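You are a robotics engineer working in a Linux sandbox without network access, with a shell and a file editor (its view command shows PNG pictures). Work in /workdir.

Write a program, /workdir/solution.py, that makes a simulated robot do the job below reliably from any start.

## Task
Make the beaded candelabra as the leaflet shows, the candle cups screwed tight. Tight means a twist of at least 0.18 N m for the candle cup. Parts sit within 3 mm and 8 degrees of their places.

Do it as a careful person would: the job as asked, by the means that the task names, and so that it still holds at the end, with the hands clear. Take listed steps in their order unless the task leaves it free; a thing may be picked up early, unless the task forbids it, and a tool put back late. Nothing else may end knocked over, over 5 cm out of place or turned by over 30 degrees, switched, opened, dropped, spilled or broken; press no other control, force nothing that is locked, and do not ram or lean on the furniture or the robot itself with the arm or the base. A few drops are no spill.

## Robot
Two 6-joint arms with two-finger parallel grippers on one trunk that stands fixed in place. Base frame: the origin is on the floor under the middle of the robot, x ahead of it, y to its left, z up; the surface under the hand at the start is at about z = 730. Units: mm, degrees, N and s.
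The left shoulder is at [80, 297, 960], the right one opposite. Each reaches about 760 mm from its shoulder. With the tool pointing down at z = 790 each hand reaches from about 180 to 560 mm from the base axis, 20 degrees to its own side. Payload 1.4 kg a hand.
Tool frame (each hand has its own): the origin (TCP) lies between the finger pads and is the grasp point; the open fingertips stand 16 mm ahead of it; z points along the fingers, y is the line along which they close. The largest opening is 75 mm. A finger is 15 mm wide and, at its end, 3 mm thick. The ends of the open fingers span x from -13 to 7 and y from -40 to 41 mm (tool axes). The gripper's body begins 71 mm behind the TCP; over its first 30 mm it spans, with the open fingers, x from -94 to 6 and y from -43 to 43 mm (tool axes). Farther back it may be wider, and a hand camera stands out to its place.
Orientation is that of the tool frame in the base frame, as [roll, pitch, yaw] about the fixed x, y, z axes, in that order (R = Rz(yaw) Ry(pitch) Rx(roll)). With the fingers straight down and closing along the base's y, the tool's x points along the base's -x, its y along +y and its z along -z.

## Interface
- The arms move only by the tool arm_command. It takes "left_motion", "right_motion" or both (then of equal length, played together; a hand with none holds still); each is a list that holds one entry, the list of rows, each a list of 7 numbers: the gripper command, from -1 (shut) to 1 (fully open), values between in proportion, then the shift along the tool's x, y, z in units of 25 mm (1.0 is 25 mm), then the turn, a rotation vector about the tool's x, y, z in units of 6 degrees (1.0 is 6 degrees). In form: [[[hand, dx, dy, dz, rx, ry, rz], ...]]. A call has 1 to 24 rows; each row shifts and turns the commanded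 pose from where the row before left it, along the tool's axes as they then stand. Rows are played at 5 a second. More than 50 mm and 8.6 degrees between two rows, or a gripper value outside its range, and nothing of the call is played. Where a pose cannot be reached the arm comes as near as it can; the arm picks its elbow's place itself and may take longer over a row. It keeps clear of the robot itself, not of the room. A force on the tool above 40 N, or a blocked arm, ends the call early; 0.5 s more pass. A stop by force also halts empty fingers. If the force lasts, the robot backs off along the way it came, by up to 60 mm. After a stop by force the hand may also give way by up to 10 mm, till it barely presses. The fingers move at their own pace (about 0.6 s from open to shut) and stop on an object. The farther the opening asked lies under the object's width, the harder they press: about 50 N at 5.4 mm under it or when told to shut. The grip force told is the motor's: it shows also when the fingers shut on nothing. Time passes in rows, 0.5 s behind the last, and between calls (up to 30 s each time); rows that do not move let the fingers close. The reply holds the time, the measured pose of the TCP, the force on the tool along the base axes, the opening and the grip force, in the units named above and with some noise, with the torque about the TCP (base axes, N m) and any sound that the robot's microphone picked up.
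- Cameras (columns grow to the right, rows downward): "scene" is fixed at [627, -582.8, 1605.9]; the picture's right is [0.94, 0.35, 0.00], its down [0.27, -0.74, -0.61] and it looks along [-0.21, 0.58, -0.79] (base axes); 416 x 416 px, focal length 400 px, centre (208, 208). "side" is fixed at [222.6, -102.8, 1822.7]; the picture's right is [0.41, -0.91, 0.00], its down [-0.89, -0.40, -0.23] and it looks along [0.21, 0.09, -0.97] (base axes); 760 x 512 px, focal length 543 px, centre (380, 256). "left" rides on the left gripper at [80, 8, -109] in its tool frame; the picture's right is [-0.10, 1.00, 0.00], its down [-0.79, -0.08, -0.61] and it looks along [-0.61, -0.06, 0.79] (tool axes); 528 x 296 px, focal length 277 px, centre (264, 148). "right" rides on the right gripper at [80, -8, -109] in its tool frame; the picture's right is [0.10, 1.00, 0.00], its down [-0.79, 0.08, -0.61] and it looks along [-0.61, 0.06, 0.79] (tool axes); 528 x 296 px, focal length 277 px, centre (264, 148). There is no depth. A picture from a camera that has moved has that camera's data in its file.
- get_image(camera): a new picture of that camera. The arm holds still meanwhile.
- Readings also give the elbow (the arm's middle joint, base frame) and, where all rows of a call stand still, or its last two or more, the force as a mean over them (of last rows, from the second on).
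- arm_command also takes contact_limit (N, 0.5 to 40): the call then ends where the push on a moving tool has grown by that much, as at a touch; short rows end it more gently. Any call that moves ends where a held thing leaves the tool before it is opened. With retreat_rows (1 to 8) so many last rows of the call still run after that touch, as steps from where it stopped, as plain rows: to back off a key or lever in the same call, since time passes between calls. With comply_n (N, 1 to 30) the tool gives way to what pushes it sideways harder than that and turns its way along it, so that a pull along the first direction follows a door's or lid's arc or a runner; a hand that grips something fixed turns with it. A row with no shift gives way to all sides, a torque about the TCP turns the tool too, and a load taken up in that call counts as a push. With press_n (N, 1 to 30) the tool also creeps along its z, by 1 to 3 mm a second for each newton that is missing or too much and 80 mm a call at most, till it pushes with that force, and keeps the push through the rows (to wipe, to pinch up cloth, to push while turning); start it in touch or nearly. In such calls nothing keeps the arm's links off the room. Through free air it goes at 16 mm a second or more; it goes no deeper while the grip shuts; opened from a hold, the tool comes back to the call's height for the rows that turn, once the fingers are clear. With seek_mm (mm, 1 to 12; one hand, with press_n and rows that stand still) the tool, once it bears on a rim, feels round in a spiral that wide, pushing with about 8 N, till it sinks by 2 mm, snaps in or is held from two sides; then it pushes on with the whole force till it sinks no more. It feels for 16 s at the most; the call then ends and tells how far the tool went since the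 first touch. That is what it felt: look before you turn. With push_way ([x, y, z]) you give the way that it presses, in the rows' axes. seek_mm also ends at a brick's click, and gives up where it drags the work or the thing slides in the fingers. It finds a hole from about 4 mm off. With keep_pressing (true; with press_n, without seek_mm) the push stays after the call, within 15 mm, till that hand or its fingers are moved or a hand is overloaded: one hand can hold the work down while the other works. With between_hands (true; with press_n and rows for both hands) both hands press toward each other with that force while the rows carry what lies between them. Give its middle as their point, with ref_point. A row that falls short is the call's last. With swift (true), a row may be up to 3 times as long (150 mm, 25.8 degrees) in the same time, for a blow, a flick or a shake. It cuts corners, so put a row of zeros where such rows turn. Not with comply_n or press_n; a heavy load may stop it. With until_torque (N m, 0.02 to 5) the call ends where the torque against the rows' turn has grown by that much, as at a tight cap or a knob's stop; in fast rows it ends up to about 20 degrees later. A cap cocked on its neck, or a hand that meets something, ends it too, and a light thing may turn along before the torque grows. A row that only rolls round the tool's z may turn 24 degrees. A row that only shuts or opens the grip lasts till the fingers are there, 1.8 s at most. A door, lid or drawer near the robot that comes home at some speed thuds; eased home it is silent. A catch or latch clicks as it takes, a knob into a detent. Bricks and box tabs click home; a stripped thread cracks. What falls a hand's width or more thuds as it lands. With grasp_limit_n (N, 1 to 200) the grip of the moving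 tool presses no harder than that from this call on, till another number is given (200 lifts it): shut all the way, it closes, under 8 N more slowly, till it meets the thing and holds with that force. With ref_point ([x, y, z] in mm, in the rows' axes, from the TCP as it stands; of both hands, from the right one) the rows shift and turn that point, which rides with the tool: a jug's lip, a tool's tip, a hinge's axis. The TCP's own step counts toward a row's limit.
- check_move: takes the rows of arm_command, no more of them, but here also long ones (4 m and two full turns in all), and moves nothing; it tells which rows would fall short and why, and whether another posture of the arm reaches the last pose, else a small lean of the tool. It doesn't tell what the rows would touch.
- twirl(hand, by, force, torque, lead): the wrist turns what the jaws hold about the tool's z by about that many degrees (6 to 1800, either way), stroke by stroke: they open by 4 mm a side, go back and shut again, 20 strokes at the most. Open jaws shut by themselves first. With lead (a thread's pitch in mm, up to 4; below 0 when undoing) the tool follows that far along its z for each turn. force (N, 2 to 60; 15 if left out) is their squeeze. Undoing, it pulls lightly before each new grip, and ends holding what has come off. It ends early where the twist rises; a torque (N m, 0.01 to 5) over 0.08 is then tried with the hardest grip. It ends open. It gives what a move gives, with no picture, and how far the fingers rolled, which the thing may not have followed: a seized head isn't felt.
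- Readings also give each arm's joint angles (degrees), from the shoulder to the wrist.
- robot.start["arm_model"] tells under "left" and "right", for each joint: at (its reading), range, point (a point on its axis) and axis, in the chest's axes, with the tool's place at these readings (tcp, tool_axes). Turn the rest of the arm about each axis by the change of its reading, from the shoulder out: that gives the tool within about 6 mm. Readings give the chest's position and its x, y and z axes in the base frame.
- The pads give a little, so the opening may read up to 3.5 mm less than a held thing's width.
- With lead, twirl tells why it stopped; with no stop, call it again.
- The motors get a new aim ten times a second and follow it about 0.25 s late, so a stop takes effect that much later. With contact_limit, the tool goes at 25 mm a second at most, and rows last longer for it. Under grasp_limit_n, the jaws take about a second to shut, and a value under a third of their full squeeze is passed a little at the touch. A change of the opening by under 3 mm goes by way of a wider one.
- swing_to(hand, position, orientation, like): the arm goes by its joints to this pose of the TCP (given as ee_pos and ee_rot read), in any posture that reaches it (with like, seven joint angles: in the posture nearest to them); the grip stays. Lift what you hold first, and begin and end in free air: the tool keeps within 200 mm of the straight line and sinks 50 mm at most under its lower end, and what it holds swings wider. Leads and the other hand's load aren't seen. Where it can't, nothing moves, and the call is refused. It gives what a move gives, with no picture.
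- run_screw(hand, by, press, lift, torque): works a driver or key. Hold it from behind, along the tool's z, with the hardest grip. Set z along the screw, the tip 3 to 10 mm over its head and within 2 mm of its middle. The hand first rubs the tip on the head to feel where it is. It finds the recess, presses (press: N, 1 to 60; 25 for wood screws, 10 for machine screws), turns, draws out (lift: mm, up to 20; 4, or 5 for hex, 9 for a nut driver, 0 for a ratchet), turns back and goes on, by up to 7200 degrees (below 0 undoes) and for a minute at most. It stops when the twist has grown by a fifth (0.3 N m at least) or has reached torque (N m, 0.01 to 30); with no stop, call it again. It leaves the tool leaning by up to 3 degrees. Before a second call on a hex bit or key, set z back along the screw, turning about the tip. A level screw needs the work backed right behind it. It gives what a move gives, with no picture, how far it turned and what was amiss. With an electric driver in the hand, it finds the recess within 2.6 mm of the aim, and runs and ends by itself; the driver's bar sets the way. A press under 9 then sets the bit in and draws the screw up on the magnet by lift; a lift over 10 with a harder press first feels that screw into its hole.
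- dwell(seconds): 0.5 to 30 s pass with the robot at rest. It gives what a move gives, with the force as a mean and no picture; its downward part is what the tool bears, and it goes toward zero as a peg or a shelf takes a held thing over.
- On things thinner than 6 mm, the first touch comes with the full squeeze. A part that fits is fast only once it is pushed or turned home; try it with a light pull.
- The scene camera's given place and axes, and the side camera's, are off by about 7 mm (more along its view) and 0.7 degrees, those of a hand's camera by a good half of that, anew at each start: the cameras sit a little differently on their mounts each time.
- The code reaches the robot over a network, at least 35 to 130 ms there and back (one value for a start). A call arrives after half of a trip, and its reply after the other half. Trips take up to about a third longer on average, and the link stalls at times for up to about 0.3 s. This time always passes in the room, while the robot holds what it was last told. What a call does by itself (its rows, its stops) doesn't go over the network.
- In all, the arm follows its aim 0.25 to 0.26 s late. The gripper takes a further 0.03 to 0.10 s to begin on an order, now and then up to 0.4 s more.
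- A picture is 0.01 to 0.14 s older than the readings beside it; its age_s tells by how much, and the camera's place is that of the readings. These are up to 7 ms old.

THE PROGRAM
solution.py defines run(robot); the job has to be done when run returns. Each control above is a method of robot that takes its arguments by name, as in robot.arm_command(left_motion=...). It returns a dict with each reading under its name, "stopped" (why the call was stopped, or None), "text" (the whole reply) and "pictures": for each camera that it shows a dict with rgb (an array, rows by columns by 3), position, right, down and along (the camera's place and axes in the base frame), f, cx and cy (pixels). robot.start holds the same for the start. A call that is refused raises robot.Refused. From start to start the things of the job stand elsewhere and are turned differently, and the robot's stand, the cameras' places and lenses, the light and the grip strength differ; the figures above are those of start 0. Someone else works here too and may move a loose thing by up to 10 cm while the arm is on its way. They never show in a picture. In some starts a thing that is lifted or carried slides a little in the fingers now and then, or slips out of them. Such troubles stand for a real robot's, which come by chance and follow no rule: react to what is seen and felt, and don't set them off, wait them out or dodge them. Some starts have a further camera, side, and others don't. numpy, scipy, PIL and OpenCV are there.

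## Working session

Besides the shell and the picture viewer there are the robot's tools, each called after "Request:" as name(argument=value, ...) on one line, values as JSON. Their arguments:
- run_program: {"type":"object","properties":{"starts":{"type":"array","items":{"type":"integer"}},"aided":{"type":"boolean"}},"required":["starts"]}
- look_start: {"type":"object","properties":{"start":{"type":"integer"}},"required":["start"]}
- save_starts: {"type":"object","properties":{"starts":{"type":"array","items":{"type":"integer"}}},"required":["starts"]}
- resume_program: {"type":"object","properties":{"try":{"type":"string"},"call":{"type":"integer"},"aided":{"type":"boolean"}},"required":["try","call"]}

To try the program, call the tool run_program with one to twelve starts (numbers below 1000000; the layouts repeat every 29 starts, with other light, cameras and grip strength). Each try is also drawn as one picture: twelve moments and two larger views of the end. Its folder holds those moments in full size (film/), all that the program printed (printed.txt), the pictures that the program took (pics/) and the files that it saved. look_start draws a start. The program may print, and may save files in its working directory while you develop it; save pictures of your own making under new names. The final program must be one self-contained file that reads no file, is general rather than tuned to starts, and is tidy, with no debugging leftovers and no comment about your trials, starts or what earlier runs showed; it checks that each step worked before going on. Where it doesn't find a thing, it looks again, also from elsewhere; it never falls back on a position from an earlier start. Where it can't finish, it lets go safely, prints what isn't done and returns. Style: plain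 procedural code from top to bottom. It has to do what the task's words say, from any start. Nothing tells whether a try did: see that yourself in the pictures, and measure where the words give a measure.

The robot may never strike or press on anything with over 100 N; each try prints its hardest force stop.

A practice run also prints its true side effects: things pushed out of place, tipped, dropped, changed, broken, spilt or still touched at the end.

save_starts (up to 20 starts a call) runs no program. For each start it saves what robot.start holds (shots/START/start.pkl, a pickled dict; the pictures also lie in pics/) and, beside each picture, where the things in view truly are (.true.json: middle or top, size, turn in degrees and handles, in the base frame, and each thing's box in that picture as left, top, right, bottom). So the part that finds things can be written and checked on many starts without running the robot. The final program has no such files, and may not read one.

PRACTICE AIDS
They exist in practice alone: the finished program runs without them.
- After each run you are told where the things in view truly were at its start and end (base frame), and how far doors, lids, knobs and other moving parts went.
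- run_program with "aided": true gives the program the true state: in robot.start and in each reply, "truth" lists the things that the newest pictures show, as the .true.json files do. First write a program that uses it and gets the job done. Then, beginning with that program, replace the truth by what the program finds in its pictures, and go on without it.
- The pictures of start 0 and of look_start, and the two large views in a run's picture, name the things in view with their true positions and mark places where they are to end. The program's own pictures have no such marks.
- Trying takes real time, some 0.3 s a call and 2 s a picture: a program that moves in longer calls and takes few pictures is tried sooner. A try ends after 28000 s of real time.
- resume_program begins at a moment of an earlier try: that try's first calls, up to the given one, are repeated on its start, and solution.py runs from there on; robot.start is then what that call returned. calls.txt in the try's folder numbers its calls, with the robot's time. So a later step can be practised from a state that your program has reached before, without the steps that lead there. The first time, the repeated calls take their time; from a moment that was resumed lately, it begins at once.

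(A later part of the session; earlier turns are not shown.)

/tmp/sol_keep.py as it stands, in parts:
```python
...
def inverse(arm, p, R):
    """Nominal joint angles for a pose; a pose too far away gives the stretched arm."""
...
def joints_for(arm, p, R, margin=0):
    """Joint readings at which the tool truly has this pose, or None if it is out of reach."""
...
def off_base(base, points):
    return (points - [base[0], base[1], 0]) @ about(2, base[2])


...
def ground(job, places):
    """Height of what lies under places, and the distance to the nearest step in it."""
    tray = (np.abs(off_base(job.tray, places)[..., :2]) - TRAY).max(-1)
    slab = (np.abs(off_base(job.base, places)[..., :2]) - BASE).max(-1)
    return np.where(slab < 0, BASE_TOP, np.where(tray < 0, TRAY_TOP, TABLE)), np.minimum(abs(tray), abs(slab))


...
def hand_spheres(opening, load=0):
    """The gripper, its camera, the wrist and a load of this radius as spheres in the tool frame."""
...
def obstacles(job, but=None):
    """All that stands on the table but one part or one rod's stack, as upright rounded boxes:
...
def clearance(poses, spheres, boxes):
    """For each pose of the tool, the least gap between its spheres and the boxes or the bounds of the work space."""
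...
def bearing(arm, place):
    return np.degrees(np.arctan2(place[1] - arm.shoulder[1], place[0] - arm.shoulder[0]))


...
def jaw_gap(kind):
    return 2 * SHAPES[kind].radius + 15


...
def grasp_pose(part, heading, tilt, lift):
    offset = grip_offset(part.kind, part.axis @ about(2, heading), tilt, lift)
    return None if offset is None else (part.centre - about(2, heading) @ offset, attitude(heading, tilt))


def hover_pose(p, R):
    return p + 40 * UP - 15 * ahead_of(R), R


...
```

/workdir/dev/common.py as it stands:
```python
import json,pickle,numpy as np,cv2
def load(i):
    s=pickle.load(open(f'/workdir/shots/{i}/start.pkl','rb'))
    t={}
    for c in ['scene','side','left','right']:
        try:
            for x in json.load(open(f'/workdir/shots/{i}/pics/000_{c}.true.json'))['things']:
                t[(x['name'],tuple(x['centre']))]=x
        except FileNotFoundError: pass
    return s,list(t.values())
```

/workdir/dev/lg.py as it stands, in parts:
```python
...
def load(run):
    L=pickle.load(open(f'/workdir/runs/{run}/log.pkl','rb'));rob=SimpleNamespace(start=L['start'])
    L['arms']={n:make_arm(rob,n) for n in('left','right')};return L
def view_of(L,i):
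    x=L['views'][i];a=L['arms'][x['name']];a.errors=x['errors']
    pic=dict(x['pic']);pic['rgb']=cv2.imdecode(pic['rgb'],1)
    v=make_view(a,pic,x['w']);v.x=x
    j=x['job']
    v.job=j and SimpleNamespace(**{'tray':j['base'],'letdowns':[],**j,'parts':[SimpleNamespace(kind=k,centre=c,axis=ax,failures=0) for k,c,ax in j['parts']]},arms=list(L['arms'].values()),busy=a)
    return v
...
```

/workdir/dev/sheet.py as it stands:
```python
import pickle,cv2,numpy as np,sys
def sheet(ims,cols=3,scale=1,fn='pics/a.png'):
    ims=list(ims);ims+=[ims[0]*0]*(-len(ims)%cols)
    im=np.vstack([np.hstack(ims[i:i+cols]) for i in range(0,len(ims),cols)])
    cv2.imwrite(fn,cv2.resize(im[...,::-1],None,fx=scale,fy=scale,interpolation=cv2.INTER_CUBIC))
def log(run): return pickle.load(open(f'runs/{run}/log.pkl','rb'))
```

```bash
cd /workdir/dev; cat cal.py dbg.py; cat t4.py lg.py w16.py off.py
```

```text
# ---------------------------------------------------------------- finding the base and the parts

NEEDED = {"blue": 3, "green": 1, "red": 2, "orange": 3, "white": 3, "dish": 3, "cup": 3}
TABLE, TRAY_TOP, RIM_TOP, BASE_TOP, COLLAR_TOP = 730.0, 739.0, 744.0, 757.0, 760.0
TRAY, BASE = np.array([136.0, 300]), np.array([37.0, 114])
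ROD_SPACING, ROD_RADIUS = 78.0, 3.0
ROD_TIP = {-1: 831.5, 0: 897.5, 1: 831.5}
GRID = np.stack(np.meshgrid(np.arange(220, 850, 3.0), np.arange(-580, 580, 3.0), [0], indexing="ij"), -1)[:, :, 0]


def on_base(base, points):
    """Points of the candelabra's own frame (heights as they are) in the robot's; base is x, y and yaw."""
    return np.asarray(points) @ about(2, base[2]).T + [base[0], base[1], 0]


def off_base(base, points):
    return (points - [base[0], base[1], 0]) @ about(2, base[2])


def rod_point(base, rod, height):
    return on_base(base, [0, rod * ROD_SPACING, height])


def ground(job, places):
    """Height of what lies under places, and the distance to the nearest step in it."""
    tray = (np.abs(off_base(job.tray, places)[..., :2]) - TRAY).max(-1)
    slab = (np.abs(off_base(job.base, places)[..., :2]) - BASE).max(-1)
    return np.where(slab < 0, BASE_TOP, np.where(tray < 0, TRAY_TOP, TABLE)), np.minimum(abs(tray), abs(slab))


def from_above(views, colour, height):
    """The table as these views show it from above: a grid at this height, and the likeness to a colour on it."""
    grid = GRID + np.multiply.outer(height, UP)
    total, weight = np.zeros(grid.shape[:2], np.float32), np.full(grid.shape[:2], 1e-3, np.float32)
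    for view in views:
        pixels = project(view.camera, grid)
        distance = np.linalg.norm(grid - view.camera[0], axis=-1)
        seen = sample(view.free, pixels) * np.minimum(250 / distance, 1.3) ** 4 * (distance < 520)
        total += seen * sample(likeness(view.tone, colour), pixels)
        weight += seen
    return grid, total / weight


def ring_mean(image, inner, outer):
    """Mean of a grid's values from inner to outer mm round each of its places."""
    radius = 3 * np.hypot(*np.mgrid[-7:8, -7:8])
    ring = (radius >= inner) & (radius < outer)
    return cv2.filter2D(image, -1, ring / ring.sum())


def guesses(views, kind, floor):
    """Places of a kind of part, the likeliest first: a blob of its colour, or for a white bead a pale ring."""
    form = SHAPES[kind]
    if kind == "white":
        grid, pale = from_above(views, "pale", floor + 2 * form.half)
        blob = ring_mean(pale, 5, 10) - np.maximum(pale, ring_mean(pale, 13, 19))
        grid, least = grid - form.half * UP, 0.003
    else:
        grid, colour = from_above(views, form.colour, floor + form.half)
        blob = cv2.GaussianBlur(colour, (0, 0), form.radius / 5) - cv2.GaussianBlur(colour, (0, 0), form.radius / 2)
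        least = 0.06
    peaks = (blob == cv2.dilate(blob, np.ones((9, 9)))) & (blob > least)
    return grid[peaks][np.argsort(-blob[peaks])]


def fuse(sightings, guess, spread):
    """The place that several sightings and a guess agree on."""
    total = np.diag(1 / np.square(spread))
    pull = total @ guess
    for s in sightings:
        weight = np.linalg.inv(4 * np.linalg.inv(s.information + 1e-4 * np.eye(3)) + 0.5 * np.eye(3))
        total, pull = total + weight, pull + weight @ s.centre
    return np.linalg.solve(total, pull)


def examine(views, kind, guess, axis=UP, reach=12, slack=6):
    """A part of this kind as the views show it within reach mm of a guess whose height is good to slack mm."""
    centre = guess
    for radius in (reach, 3):
        seen = [sighting(view, kind, centre, axis, radius)
                for view in views if np.linalg.norm(centre - view.camera[0]) < 520]
        seen = sorted((s for s in seen if s), key=lambda s: -s.score)
        if not seen:
            return None
        good = [s for s in seen if s.score > 0.7 * seen[0].score] or seen[:1]
        centre = fuse(good, guess, [50, 50, slack])
    score = np.mean([s.score for s in seen[:len(seen) // 2 + 1]])
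    return SimpleNamespace(kind=kind, centre=centre, axis=axis, sightings=good, score=score, slack=5, rod=None,
                           failures=0)


def identify(job, views, kind, guess, reach=12):
    """A part resting near a guess: upright if it clearly looks so, else in the lie that fits best."""
    floor, step = ground(job, guess)
    at_step = step < SHAPES[kind].radius + 5

    def resting(place, axis, radius):
        middle = np.append(place[:2], floor + rest_height(kind, axis))
        return examine(views, kind, middle, axis, radius, 4 if at_step else 0.5)

    upright = resting(guess, UP, reach)
    if upright is None or upright.score < 0.25:
        return None
    brass = SHAPES[kind].colour == "brass"
    leans = [20] * bool(at_step) + {"blue": [45, 68], "green": [45, 68], "red": [45]}.get(kind, [])
    axes = [turn(lean * way) @ UP for lean in leans for way in CIRCLE[::4]]
    axes += list(CIRCLE[:48 if brass else 24:2]) + [-UP] * brass
    views = [s.view for s in upright.sightings[:3]]
    others = [resting(upright.centre, axis, 6) for axis in axes]
    best = max((part for part in others if part), key=lambda part: part.score, default=upright)
    again = resting(upright.centre, UP, 6) or upright
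    return best if best.score > again.score + 0.05 else upright


def find_base(views):
    """Place and yaw of the slate base, or None."""
    grid, slate = from_above(views, "slate", BASE_TOP)
    brass = cv2.GaussianBlur(from_above(views, "brass", COLLAR_TOP)[1], (0, 0), 2)
    pad = np.mgrid[-48:49, -48:49].transpose(1, 2, 0) * 3.0
    best = (0, None)
    for yaw in range(-30, 31, 3):
        local = pad @ about(2, yaw)[:2, :2]
        rods = sum(np.linalg.norm(local - [0, rod * ROD_SPACING], axis=-1) < 7 for rod in ROD_TIP)
        slab = (np.abs(local) < BASE).all(-1)
        score = cv2.filter2D(slate, -1, slab / slab.sum()) + cv2.filter2D(brass, -1, rods / rods.sum())
        if score.max() > best[0]:
            best = (score.max(), np.append(grid.reshape(-1, 3)[score.argmax(), :2], yaw))
    return best[1] if best[0] > 0.7 else None


def find_leaflet(views, base):
    """Front, right and left end of the leaflet's foot in the candelabra's frame; if unseen, all behind the tray."""
    grid, white = from_above(views, "white", TABLE + 3)
    local = off_base(base, grid)
    paper = (white > 0.55) & (local[..., 0] > TRAY[0]) & (np.abs(local[..., 1]) < TRAY[1] + 100)
    paper = cv2.morphologyEx(paper.astype(np.uint8), cv2.MORPH_OPEN, np.ones((3, 3)))
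    count, labels, stats, _ = cv2.connectedComponentsWithStats(paper)
    if count < 2 or stats[1:, cv2.CC_STAT_AREA].max() < 300:
        return np.array([TRAY[0] + 20, -TRAY[1] / 2, TRAY[1] / 2])
    sheet = local[labels == 1 + stats[1:, cv2.CC_STAT_AREA].argmax()]
    foot = sheet[sheet[:, 0] < sheet[:, 0].min() + 45]
    return np.array([foot[:, 0].min(), foot[:, 1].min(), foot[:, 1].max()])


def vacant(job, place):
    """Whether a further part could lie here: off the leaflet, the rods and the known parts."""
    x, y, _ = off_base(job.tray, place)
    front, right, left = job.leaflet
    taken = [part.centre for part in job.parts] + [rod_point(job.base, rod, 0) for rod in ROD_TIP]
    return not (x > front and right < y < left) and all(np.hypot(*(place - other)[:2]) > 19 for other in taken)


def letdowns(job, place):
    """How often the hand has come here for a part in vain."""
    return sum(np.linalg.norm(place - other) < 12 for other in job.letdowns)


def find_parts(job, views, wanted, any_lie=False):
    """Add to the job's loose parts up to the wanted numbers of each kind, the surest first."""
    floor, found = ground(job, GRID)[0], []
    for kind, count in wanted.items():
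        places = [guess for guess in guesses(views, kind, floor)[:60] if vacant(job, guess)]
        for guess in places[:count + {"white": 16, "dish": 9, "cup": 9}.get(kind, 3)]:
            part = identify(job, views, kind, guess) if any_lie else examine(views, kind, guess)
            if part:
                part.score -= 0.15 * letdowns(job, part.centre) + 0.1 * (len(part.sightings) == 1)
                found += [part] * bool(part.score > 0.5)
    wanted = dict(wanted)
    for part in sorted(found, key=lambda part: -part.score):
        if wanted[part.kind] and vacant(job, part.centre):
            job.parts.append(part)
            wanted[part.kind] -= 1


# ---------------------------------------------------------------- calibration

FINGERTIP = np.array([6.0, 1, 15])
FINGER_RIM = np.array([[6, 12.5, -28], [6, 7, -10], [6, 2, 15], [6, 0, 15], [-5, 0, 15], [-25, 0, -13]], float)


def find_fingertips(arm, views):
    """Pixels of the two open fingertips, which stand still while all behind them blurs."""
    still = np.mean([view.rgb for view in views], 0).astype(np.float32)
    view = SimpleNamespace(camera=hand_camera(arm), slopes=slopes_of(cv2.GaussianBlur(still, (0, 0), 0.7)),
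                           free=np.ones(still.shape[:2], np.float32))
    tips = []
    for side in (1, -1):
        points, ways = along_polygon(finger_points(FINGER_RIM, 75, side), 60)
        pixels, normals = drawn(view.camera, points, ways)
        tip = finger_points(FINGERTIP, 75, side)
        shifts = shifts_within(28)
        move = shifted(view, tip, shifts[np.argmax(edge_score(view, pixels[:, None] + shifts, normals))]) - tip
        across = view.camera[1].T[:2]
        step = fit_edges(view, points + move, ways, slides(points, across), [3, 3])[0]
        tips.append(project(view.camera, tip + move + step @ across))
    return np.array(tips)


def adjust(arms, marks, base=None):
    """Fit both arms' errors, the marks' places and the base to all sightings of the marks."""
    seen = [(index, s) for index, mark in enumerate(marks) for s in mark.sightings]
    loose = np.array([mark.rod is None for mark in marks], bool)
    start = np.array([mark.centre for mark in marks]).reshape(-1, 3)
    slack = np.array([[100, 100, mark.slack] for mark in marks]).reshape(-1, 3)[loose]
    fixed = np.array([[0, mark.rod * ROD_SPACING, mark.centre[2]] for mark in marks if mark.rod is not None])
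    tips = np.array([finger_points(FINGERTIP, 75, side) for side in (1, -1)])
    own = [[(index, s) for index, s in seen if s.view.arm is arm] for arm in arms]
    data = [(np.array([index for index, _ in rows], int), np.array([s.view.q for _, s in rows]).reshape(-1, 6),
             np.array([s.pixel for _, s in rows]).reshape(-1, 2)) for rows in own]
    count = len(SPREAD) * len(arms)

    def unpack(x):
        places = start.copy()
        places[loose] += x[count + 3:].reshape(-1, 3)
        if len(fixed):
            places[~loose] = on_base(base + x[count:count + 3], fixed)
        return x[:count].reshape(len(arms), -1) * SPREAD + USUAL, places

    def misfit(x):
        errors, places = unpack(x)
        pixels = []
        for arm, error, (index, q, pixel) in zip(arms, errors, data):
            mount = (arm.mount[0] + error[20:23], arm.mount[1] @ turn(error[23:26]))
            pixels.append(2 * (project(mount, tips) - arm.tips))
            if len(index):
                p, R = camera_pose(arm, q, error)
                local = np.einsum("ni,nij->nj", places[index] - p, R)
                pixels.append(local[:, :2] / local[:, 2:] * FOCAL + PRINCIPAL - pixel)
        pixels = np.concatenate(pixels).ravel()
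        return np.concatenate([pixels / (1 + pixels ** 2 / 2) ** 0.3, x[:count], x[count:count + 3] / 100,
                               (x[count + 3:].reshape(-1, 3) / slack).ravel()])

    first = np.concatenate([(arm.errors - USUAL) / SPREAD for arm in arms] + [np.zeros(3 + 3 * loose.sum())])
    x = least_squares(misfit, first, ftol=1e-4, max_nfev=25).x
    errors, places = unpack(x)
    for arm, error in zip(arms, errors):
        arm.errors = error
    for mark, place in zip(marks, places):
        mark.centre = place
    return None if base is None else base + x[count:count + 3]


def align_wrist(arm, sightings):
    """Search for the wrist's zeros at which this arm's views agree best on where the beads lie."""
    q = np.array([s.view.q for s in sightings])
    ways = np.array([np.append((s.pixel - PRINCIPAL) / FOCAL, 1) for s in sightings])
    heights = np.array([735 + SHAPES[s.kind].half for s in sightings])
    pairs = np.array([[a.kind == b.kind and a.view is not b.view for a in sightings] for b in sightings])

    def agreement(errors):
        p, R = camera_pose(arm, q, errors)
        way = np.einsum("nij,nj->ni", R, ways)
        places = p + way * ((heights - p[:, 2]) / way[:, 2])[:, None]
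        return (pairs / (1 + ((places[:, None] - places) ** 2).sum(-1) / 64)).sum()

    grid = itertools.product(range(-10, 11, 2), range(-6, 7, 2), range(-8, 9, 2))
    arm.errors = max((np.r_[arm.errors[:3], zeros, arm.errors[6:]] for zeros in grid), key=agreement)


def gather(sightings, gap):
    """Group sightings of one kind that point to the same place."""
    marks = []
    for s in sorted(sightings, key=lambda s: -s.information.trace()):
        place = on_level(s.view.camera, s.pixel, 735 + SHAPES[s.kind].half)
        near = [m for m in marks if m.kind == s.kind and np.linalg.norm(m.centre - place) < gap]
        if not near:
            marks.append(SimpleNamespace(kind=s.kind, centre=place, sightings=[s], slack=5, rod=None))
        elif all(other.view is not s.view for other in near[0].sightings):
            near[0].sightings.append(s)
    return [mark for mark in marks if len(mark.sightings) > 1]


def calibrate(job, views):
    """Learn both arms' errors from their views of the table, and where everything is. False if the base isn't seen."""
    def refit(marks, base=None):
        base = adjust(job.arms, marks, base)
        for view in views:
            settle_view(view)
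        return base

    for arm in job.arms:
        arm.tips = find_fingertips(arm, [view for view in views if view.arm is arm])
    refit([])
    beads = [sighting(view, kind, guess, reach=7) for view in views for kind in ("blue", "green", "red", "orange")
             for guess in guesses([view], kind, 735)[:4]]
    beads = [s for s in beads if s and s.score > 0.6]
    for arm in job.arms:
        own = [s for s in beads if s.view.arm is arm]
        if own:
            align_wrist(arm, own)
    for view in views:
        settle_view(view)
    for gap in (25, 15):
        refit(gather(beads, gap))
    base = find_base(views)
    collars = [] if base is None else [examine(views, "collar", rod_point(base, rod, COLLAR_TOP - 1.5)) for rod in ROD_TIP]
    if not collars or not all(collar and collar.score > 0.4 for collar in collars):
        return False
    for rod, collar in zip(ROD_TIP, collars):
        collar.rod, collar.centre[2] = rod, COLLAR_TOP - 1.5
    job.base, job.tray, job.leaflet, job.parts = base, base, find_leaflet(views, base), []
    find_parts(job, views, NEEDED)
    sure = [part for part in job.parts if part.score > 0.7]
    for part in sure:
        height, step = ground(job, part.centre)
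        if step > SHAPES[part.kind].radius + 5:
            part.centre[2], part.slack = height + SHAPES[part.kind].half, 0.5
    job.base = job.tray = refit(sure + collars, base)
    return True


# ======== development logging
import pickle,sys,time,traceback,copy
np.set_printoptions(precision=1,suppress=True,linewidth=220,sign=' ')
LOG=[];CALLS=[];FILE=open('out.txt','w');STATE=SimpleNamespace(t=0,job=None,n=0,truth=None)
NAME={'blue':'blue','gree':'green','red ':'red','oran':'orange','whit':'white','drip':'dish','cand':'cup'}
def say(*a): print(f'{STATE.t:6.1f} #{STATE.n}',*a,file=FILE,flush=True)
class Spy:
    def __init__(s,robot): s.robot=robot;s.start=robot.start;s.Refused=robot.Refused
    def arm_command(s,**k):
        r=s.robot.arm_command(**k);STATE.t=r['time'];STATE.n+=1
        extra=[l for l in r['text'].split('\n') if not l.startswith(('left','right','time','chest','stopped'))]
        if extra: say('TEXT',extra)
        return r
    def get_image(s,**k):
        r=s.robot.get_image(**k);STATE.n+=1;STATE.truth=r.get('truth');STATE.pic=r['pictures'][k['camera']];return r
def true_of(kind,c):
    T=[x for x in STATE.truth or [] if NAME.get(x['name'][:4])==kind]
    x=min(T,key=lambda x:np.linalg.norm(x['centre']-c),default=None)
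    return '' if x is None or np.linalg.norm(x['centre']-c)>40 else f"err {c-x['centre']} tilt {x['tilt']}"
def snap(job):
    if job is None or not hasattr(job,'parts'): return None
    return dict(base=job.base,tray=job.tray,leaflet=job.leaflet,stacks=copy.deepcopy(job.stacks),parts=[(p.kind,p.centre.copy(),p.axis.copy()) for p in job.parts])
def wrap(name,after):
    f=globals()[name]
    def g(*a,**k):
        r=f(*a,**k);after(r,*a,**k);return r
    globals()[name]=g
def caller(): 
    f=sys._getframe(1);o=[]
    while f: 
        if f.f_code.co_name not in('g','<lambda>','a_play','a_view','line','swing','follow','<genexpr>','<listcomp>'): o.append(f.f_code.co_name)
        f=f.f_back
    return '<'.join(o[:2])
def a_play(r,arm,poses,**k):
    n=arm.name;CALLS.append(dict(who=caller(),name=n,aim=inverse(arm,*arm.aim),goal=inverse(arm,*poses[-1]) if poses else None,q=joints_now(arm),F=arm.reply[n+'_wrist_force'],M=arm.reply[n+'_moment'],w=width(arm),t=STATE.t,stop=r,k=k))
    if r: say('  stop',caller(),r[:95],'p',pose_now(arm)[0],'F',arm.reply[n+'_wrist_force'],'w',width(arm))
def a_view(v,arm):
    LOG.append(dict(who=caller(),name=arm.name,pic={k:(cv2.imencode('.png',x)[1] if k=='rgb' else x) for k,x in STATE.pic.items()},w=v.opening,errors=arm.errors,truth=STATE.truth,job=snap(STATE.job),t=STATE.t));v.index=len(LOG)-1
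def a_cal(r,job,views):
    STATE.job=job;say('calibrated',r,snap(job) and (job.base,job.leaflet,missing(job),[(p.kind,round(float(p.score),2)) for p in job.parts[-3:]]));[say('  ',a.errors) for a in job.arms]
def a_plan(w,job,kind,*rod):
    say('PLAN',w.part.kind if w else (kind if rod else len(kind)),rod,w and f'{w.arm.name} {w.part.centre} h{w.heading:.0f} t{w.tilt} lift {w.lift} cost {w.cost:.1f} onto {w.onto and round(w.onto.heading)}')
def a_look(r,job,arm,part): say(f' look v{len(LOG)-1}',r and f'{r.score:.2f} moved {r.centre-part.centre} axis {r.axis} {true_of(r.kind,r.centre)}')
def a_close(r,arm,part,p,R): say(f' close v{len(LOG)-1} {r}',(pose_now(arm)[0]-p)@about(2,heading_of(R)),true_of(part.kind,part.centre),f'elbow {joints_now(arm)[2]:.0f}')
def a_take(r,job,way): say(' take',r and f'{r.centre} w {width(way.arm)}')
def a_held(r,view,held):
    p,R=view.tool;say(f' held v{view.index} {r:.2f}',held.centre,'lean',np.degrees((R@held.axis)[:2]),true_of(held.kind,p+R@held.centre))
def a_rod(r,job,view,rod,covers):
    d=r[0]-rod_point(job.base,rod,ROD_TIP[rod]);say(f' rod {r[1]:.2f}',d,'hl',d@about(2,heading_of(view.tool[1])));STATE.tip=r[0]
def a_feel(r,arm,kind,foot,tip,probe):
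    p,R=pose_now(arm);say(f' FEEL {kind} {bool(r)}',(p+R@foot-tip)@about(2,heading_of(R)),'F',arm.reply[arm.name+'_wrist_force'])
def a_turn(r,arm,place,heading,tilt,offset,pace=8,**k):
    if k: p,R=pose_now(arm);say(f' stroke t{tilt} to {heading:.0f} at {heading_of(R):.0f}',p+about(2,heading_of(R))@offset-place,'F',arm.reply[arm.name+'_wrist_force'],'M',arm.reply[arm.name+'_moment'],width(arm))
def a_seen(r,job,view,kind,rod): say(f' seen v{view.index} {(match(view,kind,rod_point(job.base,rod,seat_height(job,kind,rod)+(r or 0))) or [0])[0]:.2f}',r and round(r,1),true_of(kind,rod_point(job.base,rod,seat_height(job,kind,rod))))
for n,f in dict(play=a_play,take_view=a_view,calibrate=a_cal,plan_direct=a_plan,plan_shift=a_plan,look_closely=a_look,take=a_take,close_in=a_close,see_held=a_held,see_rod=a_rod,feel_for_tip=a_feel,see_base=lambda r,job,view,covers=():say(f" base v{view.index} {r:.2f}",job.base,job.base-job.tray),turn_cup=a_turn,height_seen=a_seen,
    search=lambda r,job,near:say('SEARCHED',near,missing(job),[(p.kind,p.centre,p.axis,round(float(getattr(p,'score',0)),2)) for p in job.parts[-1:]]),
    plan_put=lambda r,job,arm,held:say('PUT',r and (r[0],round(heading_of(r[1])),r[1]@held.axis)),
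    see_cup=lambda r,job,arm,rod,place:say(f' cup v{len(LOG)-1}',None if r is None else (r-rod_point(job.base,rod,seat_height(job,'cup',rod)),(r-place)@about(2,heading_of(arm.aim[1])))),
    tighten=lambda r,arm,*a:say('TIGHTEN',r,[c['M'][2] for c in CALLS[-10:] if c['who'].startswith('tighten')]),
    screw=lambda r,*a:say('SCREWED',r),fit_part=lambda r,job,kind,rod:say('== FIT',kind,rod,r,f'cpu {time.process_time():.0f}')).items(): wrap(n,f)
real_run=run
def run(robot):
    try: experiment(Spy(robot))
    except Exception: say(traceback.format_exc());print(traceback.format_exc()[-300:])
    finally: pickle.dump(dict(views=LOG,calls=CALLS,start={k:v for k,v in robot.start.items() if k!='truth'}),open('log.pkl','wb'));print('end',STATE.t,STATE.job and STATE.job.stacks)
def experiment(robot): real_run(robot)

from off import *
exec(source('arm','mov','vis','cal','plan','sv','job'))
np.set_printoptions(precision=0,suppress=True,linewidth=200)
from multiprocessing import Pool
B=pickle.load(open('dev/bases.pkl','rb'))
def one(s):
    st,T=common.load(s);rob=SimpleNamespace(start=st);A=[make_arm(rob,n) for n in('left','right')]
    base=np.array([*B[s],0.]);P=[(NAME[x['name'][:4]],np.array(x['centre'])) for x in T]
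    job=SimpleNamespace(arms=A,busy=None,failed_poses=[],base=base,tray=base,leaflet=np.array([165,-150,130]),stacks={r:[] for r in ROD_TIP},parts=[SimpleNamespace(kind=k,centre=c,axis=UP,failures=0) for k,c in P])
    if s in S009: job.leaflet=pickle.load(open(f'runs/009_start{s}/cal.pkl','rb'))[3]
    o=[];t=time.time()
    for part in [p for p in job.parts if hemmed_in(job,p)]:
        w=plan_shift(job,[part]);o.append(f'HEMMED {part.kind} {off_base(base,part.centre)} {w and (w.tilt,w.lift,round(w.cost))}')
        if w:
            job.parts=[p for p in job.parts if p is not w.part];p,R=w.pose;held=SimpleNamespace(kind=part.kind,centre=(w.part.centre-p)@R,axis=UP@R,tilt=w.tilt)
            p,R=plan_put(job,w.arm,held);w.part.centre=p+R@held.centre;job.parts.append(w.part)
    for kind,rod in STEPS[:15+sum(p.kind=='cup' for p in job.parts)]:
        for n in range(3):
            w=plan_take(job,kind,rod)
            if w is None: o.append(f'NONE {kind} {[off_base(base,p.centre) for p in job.parts if p.kind==kind]}');break
            job.parts=[p for p in job.parts if p is not w.part];job.busy=w.arm
            if w.onto:
                if w.cost>4 or w.lift: o.append(f"{kind}{w.tilt}^{w.lift}/{w.cost:.0f}{off_base(base,w.part.centre)}")
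                break
            p,R=w.pose;held=SimpleNamespace(kind=kind,centre=(w.part.centre-p)@R,axis=UP@R,tilt=w.tilt);o.append(f'[shift {kind} t{w.tilt}^{w.lift} {w.cost:.0f} {off_base(base,w.part.centre)}]')
            p,R=plan_put(job,w.arm,held);w.part.centre=p+R@held.centre;job.parts.append(w.part)
        job.stacks[rod].append(kind)
    return f'{s} {B[s]} {time.time()-t:.0f}s '+' '.join(o)
for r in Pool(2).map(one,range(29)): print(r)
from off import *
exec(source('arm','mov','vis','cal','plan','sv','job'))
from sheet import sheet
np.set_printoptions(precision=1,suppress=True,linewidth=220,sign=' ')
def load(run):
    L=pickle.load(open(f'/workdir/runs/{run}/log.pkl','rb'));rob=SimpleNamespace(start=L['start'])
    L['arms']={n:make_arm(rob,n) for n in('left','right')};return L
def view_of(L,i):
    x=L['views'][i];a=L['arms'][x['name']];a.errors=x['errors']
    pic=dict(x['pic']);pic['rgb']=cv2.imdecode(pic['rgb'],1)
    v=make_view(a,pic,x['w']);v.x=x
    j=x['job']
    v.job=j and SimpleNamespace(**{'tray':j['base'],'letdowns':[],**j,'parts':[SimpleNamespace(kind=k,centre=c,axis=ax,failures=0) for k,c,ax in j['parts']]},arms=list(L['arms'].values()),busy=a)
    return v
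def dots(v,im,P,col,k,org=(0,0),r=1.0):
    for u in (project(v.camera,P)+.5-org)*k-.5:
        if (abs(u)<3000).all(): cv2.circle(im,(int(round(u[0]*8)),int(round(u[1]*8))),int(8*r),col,-1,cv2.LINE_AA,3)
def crop(v,c,w,h,k):
    u=project(v.camera,c);x0=int(np.clip(u[0]-w/2,0,528-w));y0=int(np.clip(u[1]-h/2,0,296-h))
    return cv2.resize(v.rgb[y0:y0+h,x0:x0+w],None,fx=k,fy=k,interpolation=cv2.INTER_CUBIC),np.array([x0,y0])
from lg import *
# usage: w16 run:i,j ...  whole views, turned upright
ims=[]
for a in sys.argv[1:]:
    run,idx=a.split(':');L=load(run)
    for i in map(int,idx.split(',')):
        v=view_of(L,i);im=v.rgb[::-1,::-1,].copy()[:, 64:464]
        cv2.putText(im,f'{run[9:]}:{i}',(3,14),0,.5,(255,0,255),2);ims.append(im)
sheet(ims,min(4,len(ims)),1)
import sys;sys.path.insert(0,'dev')
import pickle,time,os,common
def source(*names): return ''.join(open(f'/workdir/dev/{n}.py').read() for n in names)
NAME={'blue':'blue','gree':'green','red ':'red','oran':'orange','whit':'white','drip':'dish','cand':'cup'}
S009=(1,3,5,6,11,15,16,18,21,27,31,36)
def load9(s,G):
    from types import SimpleNamespace
    import numpy as np
    L=pickle.load(open(f'/workdir/runs/009_start{s}/log.pkl','rb'));rob=SimpleNamespace(start=L[-1]['start'])
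    A={n:G['make_arm'](rob,n) for n in('left','right')}
    V=[G['make_view'](A[x['name']],x['pic'],75) for x in L[:-1]]
    T=[(NAME[x['name'][:4]],np.array(x['centre']),x['tilt']) for x in common.load(s)[1]]
    return list(A.values()),V,T
def draw(G,view,items,im=None):
    import cv2,numpy as np
    im=view.rgb.copy() if im is None else im;k=im.shape[1]/528
    for kind,c,*ax in items:
        if (c-view.camera[0])@view.camera[1][:,2]<60: continue
        for (P,W),col in zip(G['outline'](view.camera,kind,c,*ax),((255,0,255),(0,255,255))):
            for u in (G['project'](view.camera,P)+.5)*k-.5:
                if (abs(u)<3000).all(): cv2.circle(im,(int(round(u[0]*8)),int(round(u[1]*8))),int(3*k),col,-1,cv2.LINE_AA,3)
    return im
```

```bash
cd /workdir; mkdir -p dev/old/v15; cp dev/{arm,mov,vis,cal,plan,sv,job,dbg}.py dev/old/v15/; cat dev/rp.py; cat dev/x4.py; grep -n "PLAN None\|SEARCHED\|FIT\|PLAN dish" runs/015_start35/out.txt | tail -22
```

```text
def rp(name,*pairs):
    f=f'/workdir/dev/{name}.py';s=open(f).read()
    for a,b in zip(pairs[::2],pairs[1::2]):
        assert s.count(a)==1,(name,s.count(a),a)
        s=s.replace(a,b)
    open(f,'w').write(s)

def experiment(robot):
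    S=cv2.SIFT_create(contrastThreshold=0.02)
    def shift(a,b):
        F=[S.detectAndCompute(cv2.cvtColor(v.rgb,cv2.COLOR_RGB2GRAY),cv2.erode((v.free*255).astype(np.uint8),np.ones((31,31)))) for v in (a,b)]
        M=[np.subtract(F[0][0][p.queryIdx].pt,F[1][0][p.trainIdx].pt) for p,q in cv2.BFMatcher().knnMatch(F[0][1],F[1][1],k=2) if p.distance<.7*q.distance]
        return np.median(M,0) if M else None
    A=[make_arm(robot,n) for n in('left','right')]
    for arm in A: swing(arm,station(arm,*PARKED))
    arm=A[0]
    def at(elbow,z=930,tilt=50):
        Q=[station(arm,10,r,z,10,tilt) for r in np.arange(250,720,.2)]
        return min(Q,key=lambda q:abs(q[2]-elbow))
    P={(e,z):at(e,z) for e,z in[(27,890),(42,930),(34,930),(27,930),(60,930),(90,930),(120,930),(42,890)]}
    def go(a,b,n):
        play(arm,[forward(arm,q) for q in np.linspace(P[a],P[b],n+1)[1:]])
        u=take_view(arm);q=joints_now(arm);play(arm,[arm.aim]*10);v=take_view(arm)
        say(a,b,n,'px',shift(u,v),'dq',q-joints_now(arm),'off',joints_now(arm)-P[b],'F',arm.reply['left_wrist_force'])
    swing(arm,P[42,930]);play(arm,[arm.aim]*10)
    for n in(5,12): go((42,930),(27,890),n);go((27,890),(42,930),n)
    go((42,930),(42,890),5);go((42,890),(42,930),5)
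    go((42,930),(27,930),5);go((27,930),(42,930),5)
    for n in(8,20): go((42,930),(90,930),n);go((90,930),(42,930),n)
    go((42,930),(60,930),3);go((60,930),(120,930),8);go((120,930),(60,930),8)
31: 139.3 #112 == FIT green 0 True cpu 12
44: 171.8 #139 == FIT white 1 True cpu 13
53: 197.8 #159 == FIT white -1 True cpu 14
65: 236.2 #186 == FIT white 0 True cpu 15
74: 261.8 #206 == FIT orange 1 True cpu 16
83: 285.4 #225 == FIT orange -1 True cpu 17
94: 310.7 #245 == FIT red 0 True cpu 19
103: 339.4 #266 == FIT orange 0 True cpu 20
125: 385.6 #304 == FIT red 0 True cpu 23
136: 408.3 #323 == FIT blue 0 True cpu 24
137: 408.3 #323 PLAN dish (1,) left [ 544.1  416.4  735. ] h14 t32 lift 0 cost 0.2 onto -20
145: 432.1 #341 == FIT dish 1 True cpu 25
146: 432.1 #341 PLAN dish (-1,) left [ 476.7 -119.9  743.6] h-45 t32 lift 0 cost 0.2 onto -11
151: 458.7 #362 SEARCHED [523.7 -29.6 739. ] {} [('dish', array([ 472. , -115.1,  744. ]), array([ 0.,  0.,  1.]), 1.02)]
152: 458.7 #362 PLAN dish (-1,) right [ 472.  -115.1  744. ] h24 t32 lift 0 cost 0.2 onto 30
160: 478.6 #380 == FIT dish -1 True cpu 27
161: 478.6 #380 PLAN dish (0,) None
163: 501.7 #398 SEARCHED [ 529.8   47.5  739. ] {} [('dish', array([ 752.9,  299.5,  735. ]), array([ 0.,  0.,  1.]), 0.88)]
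164: 501.7 #398 PLAN dish (0,) None
166: 526.4 #416 SEARCHED [ 529.8   47.5  739. ] {} [('dish', array([ 753.5,  299.1,  735. ]), array([ 0.,  0.,  1.]), 0.9)]
167: 526.4 #416 PLAN dish (0,) None
169: 526.4 #416 == FIT dish 0 False cpu 32
```

```bash
cd /workdir; cat > dev/w23.py <<'E'
from lg import *
L=load('015_start35');v=view_of(L,len(L['views'])-1);job=v.job;job.failed_poses=[]
for a in job.arms:
    a.errors=[x for x in L['views'] if x['name']==a.name][-1]['errors'];print(a.name,a.errors[:6])
print(job.base,job.leaflet,[(p.kind,p.centre,off_base(job.tray,p.centre)) for p in job.parts])
part=[p for p in job.parts if p.kind=='dish'][0];arm=job.arms[0]
boxes=obstacles(job,but=part);boxes=boxes[boxes[:,-1]>ground(job,part.centre)[0]+1]
for tilt in (38,43,47,50,53,56,60,65):
  for lift in (0,2):
    for h in (-12,0,12):
        pose=grasp_pose(part,bearing(arm,part.centre)+h,tilt,lift)
        if pose is None: print(tilt,lift,'nopose');break
        q=inverse(arm,*pose);qh=inverse(arm,*hover_pose(*pose));qq=joints_for(arm,*pose);qqh=joints_for(arm,*hover_pose(*pose))
        print(tilt,lift,h,q,qh[2],qq is not None and qq[2],qqh is not None and qqh[2],clearance([pose,hover_pose(*pose)],hand_spheres(jaw_gap('dish')),boxes))
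E
python3 dev/w23.py
```

```text
left [ 0.2  0.1  0.2 -3.2 -0.9 -3.9]
right [ 0.4  0.5  0.5  2.9 -0.8 -0.5]
[ 529.8   47.5    0.3] [ 180. -225.  192.] [('cup', array([ 594.2,  217.4,  756.7]), array([  62.9,  170.6,  756.7])), ('cup', array([ 638.3,  155.3,  756.8]), array([ 106.6,  108.3,  756.8])), ('cup', array([649.6, -33.4, 756.9]), array([116.9, -80.5, 756.9]))]Traceback (most recent call last):
  File "/workdir/dev/w23.py", line 6, in <module>
    part=[p for p in job.parts if p.kind=='dish'][0];arm=job.arms[0]
         ~~~~~~~~~~~~~~~~~~~~~~~~~~~~~~~~~~~~~~~~^^^
IndexError: list index out of range
```

```bash
cd /workdir; sed -i "s/^part=\[p for p.*;arm=job.arms\[0\]/part=SimpleNamespace(kind='dish',centre=np.array([753.5,299.1,735]),axis=UP,failures=0);arm=job.arms[0]/" dev/w23.py; python3 dev/w23.py; python3 - <<'E'
import sys;sys.path.insert(0,'/workdir/dev')
import common,numpy as np
print([ (x['name'],x['centre']) for x in common.load(35)[1] if 'dish' in x['name']])
E
```

```text
left [ 0.2  0.1  0.2 -3.2 -0.9 -3.9]
right [ 0.4  0.5  0.5  2.9 -0.8 -0.5]
[ 529.8   47.5    0.3] [ 180. -225.  192.] [('cup', array([ 594.2,  217.4,  756.7]), array([  62.9,  170.6,  756.7])), ('cup', array([ 638.3,  155.3,  756.8]), array([ 106.6,  108.3,  756.8])), ('cup', array([649.6, -33.4, 756.9]), array([116.9, -80.5, 756.9]))]
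38 0 -12 [ 1.3 89.5 13.8 39.5 -8.2 10.6] 13.76078511179124 False False [  7.8  12.8]
38 0 0 [-0.1 89.6 13.8 38.7 -0.   0. ] 13.76078511179124 False False [ 6.2  6.4]
38 0 12 [ -1.5  89.5  13.8  39.5   8.2 -10.6] 13.76078511179124 False False [-0.3  2.5]
38 2 -12 [ 1.3 89.3 13.8 39.7 -8.2 10.6] 13.76078511179124 False False [  7.4  12.1]
38 2 0 [-0.1 89.4 13.8 38.9 -0.   0. ] 13.76078511179124 False False [ 6.2  6.7]
38 2 12 [ -1.4  89.3  13.8  39.7   8.2 -10.6] 13.76078511179124 False False [ 0.   1.9]
43 0 -12 [ 1.7 90.7 13.8 33.4 -9.3 10.1] 13.76078511179124 False False [  9.4  15.3]
43 0 0 [-0.1 90.7 13.8 32.5  0.  -0. ] 13.76078511179124 False False [ 6.2  8.2]
43 0 12 [ -1.8  90.7  13.8  33.4   9.3 -10.1] 13.76078511179124 False False [-1.2  1.9]
43 2 -12 [ 1.6 90.5 13.8 33.6 -9.3 10.1] 13.76078511179124 False False [  9.   14.7]
43 2 0 [-0.1 90.5 13.8 32.7  0.  -0. ] 13.76078511179124 False False [ 6.2  7.8]
43 2 12 [ -1.8  90.5  13.8  33.6   9.3 -10.1] 13.76078511179124 False False [-1.   2.6]
47 0 -12 [  1.9  91.8  13.8  28.3 -10.2   9.6] 32.11806961939565 False False [  6.9  18. ]
47 0 0 [-0.1 91.9 13.8 27.4 -0.   0. ] 36.83083036811824 False False [  6.2  10.9]
47 0 12 [-2.1 91.8 13.8 28.3 10.2 -9.6] 32.11806961939549 False False [-0.8  1.6]
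47 2 -12 [  1.9  91.6  13.8  28.5 -10.2   9.6] 29.992792904632733 False False [  8.9  17.2]
47 2 0 [-0.1 91.7 13.8 27.6 -0.   0. ] 35.12069414331493 False False [  6.2  10.5]
47 2 12 [-2.  91.6 13.8 28.5 10.2 -9.6] 29.992792904632548 False False [-1.1  1.7]
50 0 -12 [  2.1  87.3  24.9  18.7 -10.8   9.2] 43.49368436871853 False 27.367458053221394 [-0.9 20.5]
50 0 0 [-0.1 84.4 31.1 14.5  0.  -0. ] 46.798871705645574 False 33.100036280290055 [  3.3  11.9]
50 0 12 [-2.2 87.3 24.9 18.7 10.8 -9.2] 43.49368436871853 False 26.362102899930317 [ 0.3  2.9]
50 2 -12 [  2.1  88.6  21.8  20.5 -10.8   9.2] 42.3355768796854 False 24.679514869268136 [  1.1  19.7]
50 2 0 [-0.1 85.1 29.2 15.7  0.  -0. ] 45.72410708413541 False 31.24041418357785 [  5.3  11.5]
50 2 12 [-2.2 88.6 21.8 20.5 10.8 -9.2] 42.335576879685235 False 23.421758660412515 [-0.3  2.5]
53 0 -12 [  2.3  81.8  38.4   7.7 -11.4   8.8] 51.27222180257455 False 40.197210091042514 [-8.  23.3]
53 0 0 [-0.1 80.2 41.9  4.9  0.  -0. ] 54.083718295965646 23.073939096718405 43.747341399696445 [-4.8 13.6]
53 0 12 [-2.4 81.8 38.4  7.7 11.4 -8.8] 51.27222180257455 False 39.66134404566962 [-4.8  5.3]
53 2 -12 [  2.2  82.1  37.3   8.5 -11.4   8.7] 50.43967431937531 False 39.01787501423241 [-6.3 22.4]
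53 2 0 [-0.1 80.4 40.9  5.7  0.  -0. ] 53.282565914903124 False 42.676900971187436 [-2.8 13. ]
53 2 12 [-2.4 82.1 37.3  8.5 11.4 -8.7] 50.43967431937531 False 38.46210533105267 [-2.8  4.6]
56 0 -12 [  2.4  78.6  45.8   0.5 -12.    8.2] 56.71810285757765 31.86354245641931 47.385817017583285 [-9.1 25.4]
56 0 0 [-0.1 77.3 48.7 -2.  -0.   0. ] 59.290499702765125 36.2264607950712 50.357553141119745 [-7.  15.1]
56 0 12 [-2.6 78.6 45.8  0.5 12.  -8.2] 56.71810285757765 31.16761070704504 46.94907840281466 [-7.  6.]
56 2 nopose
60 0 nopose
60 2 nopose
65 0 nopose
65 2 nopose
[('drip dish', [544.0, 414.0, 735.0]), ('drip dish', [754.0, 298.0, 735.0]), ('drip dish', [476.0, -120.0, 744.0])]
```

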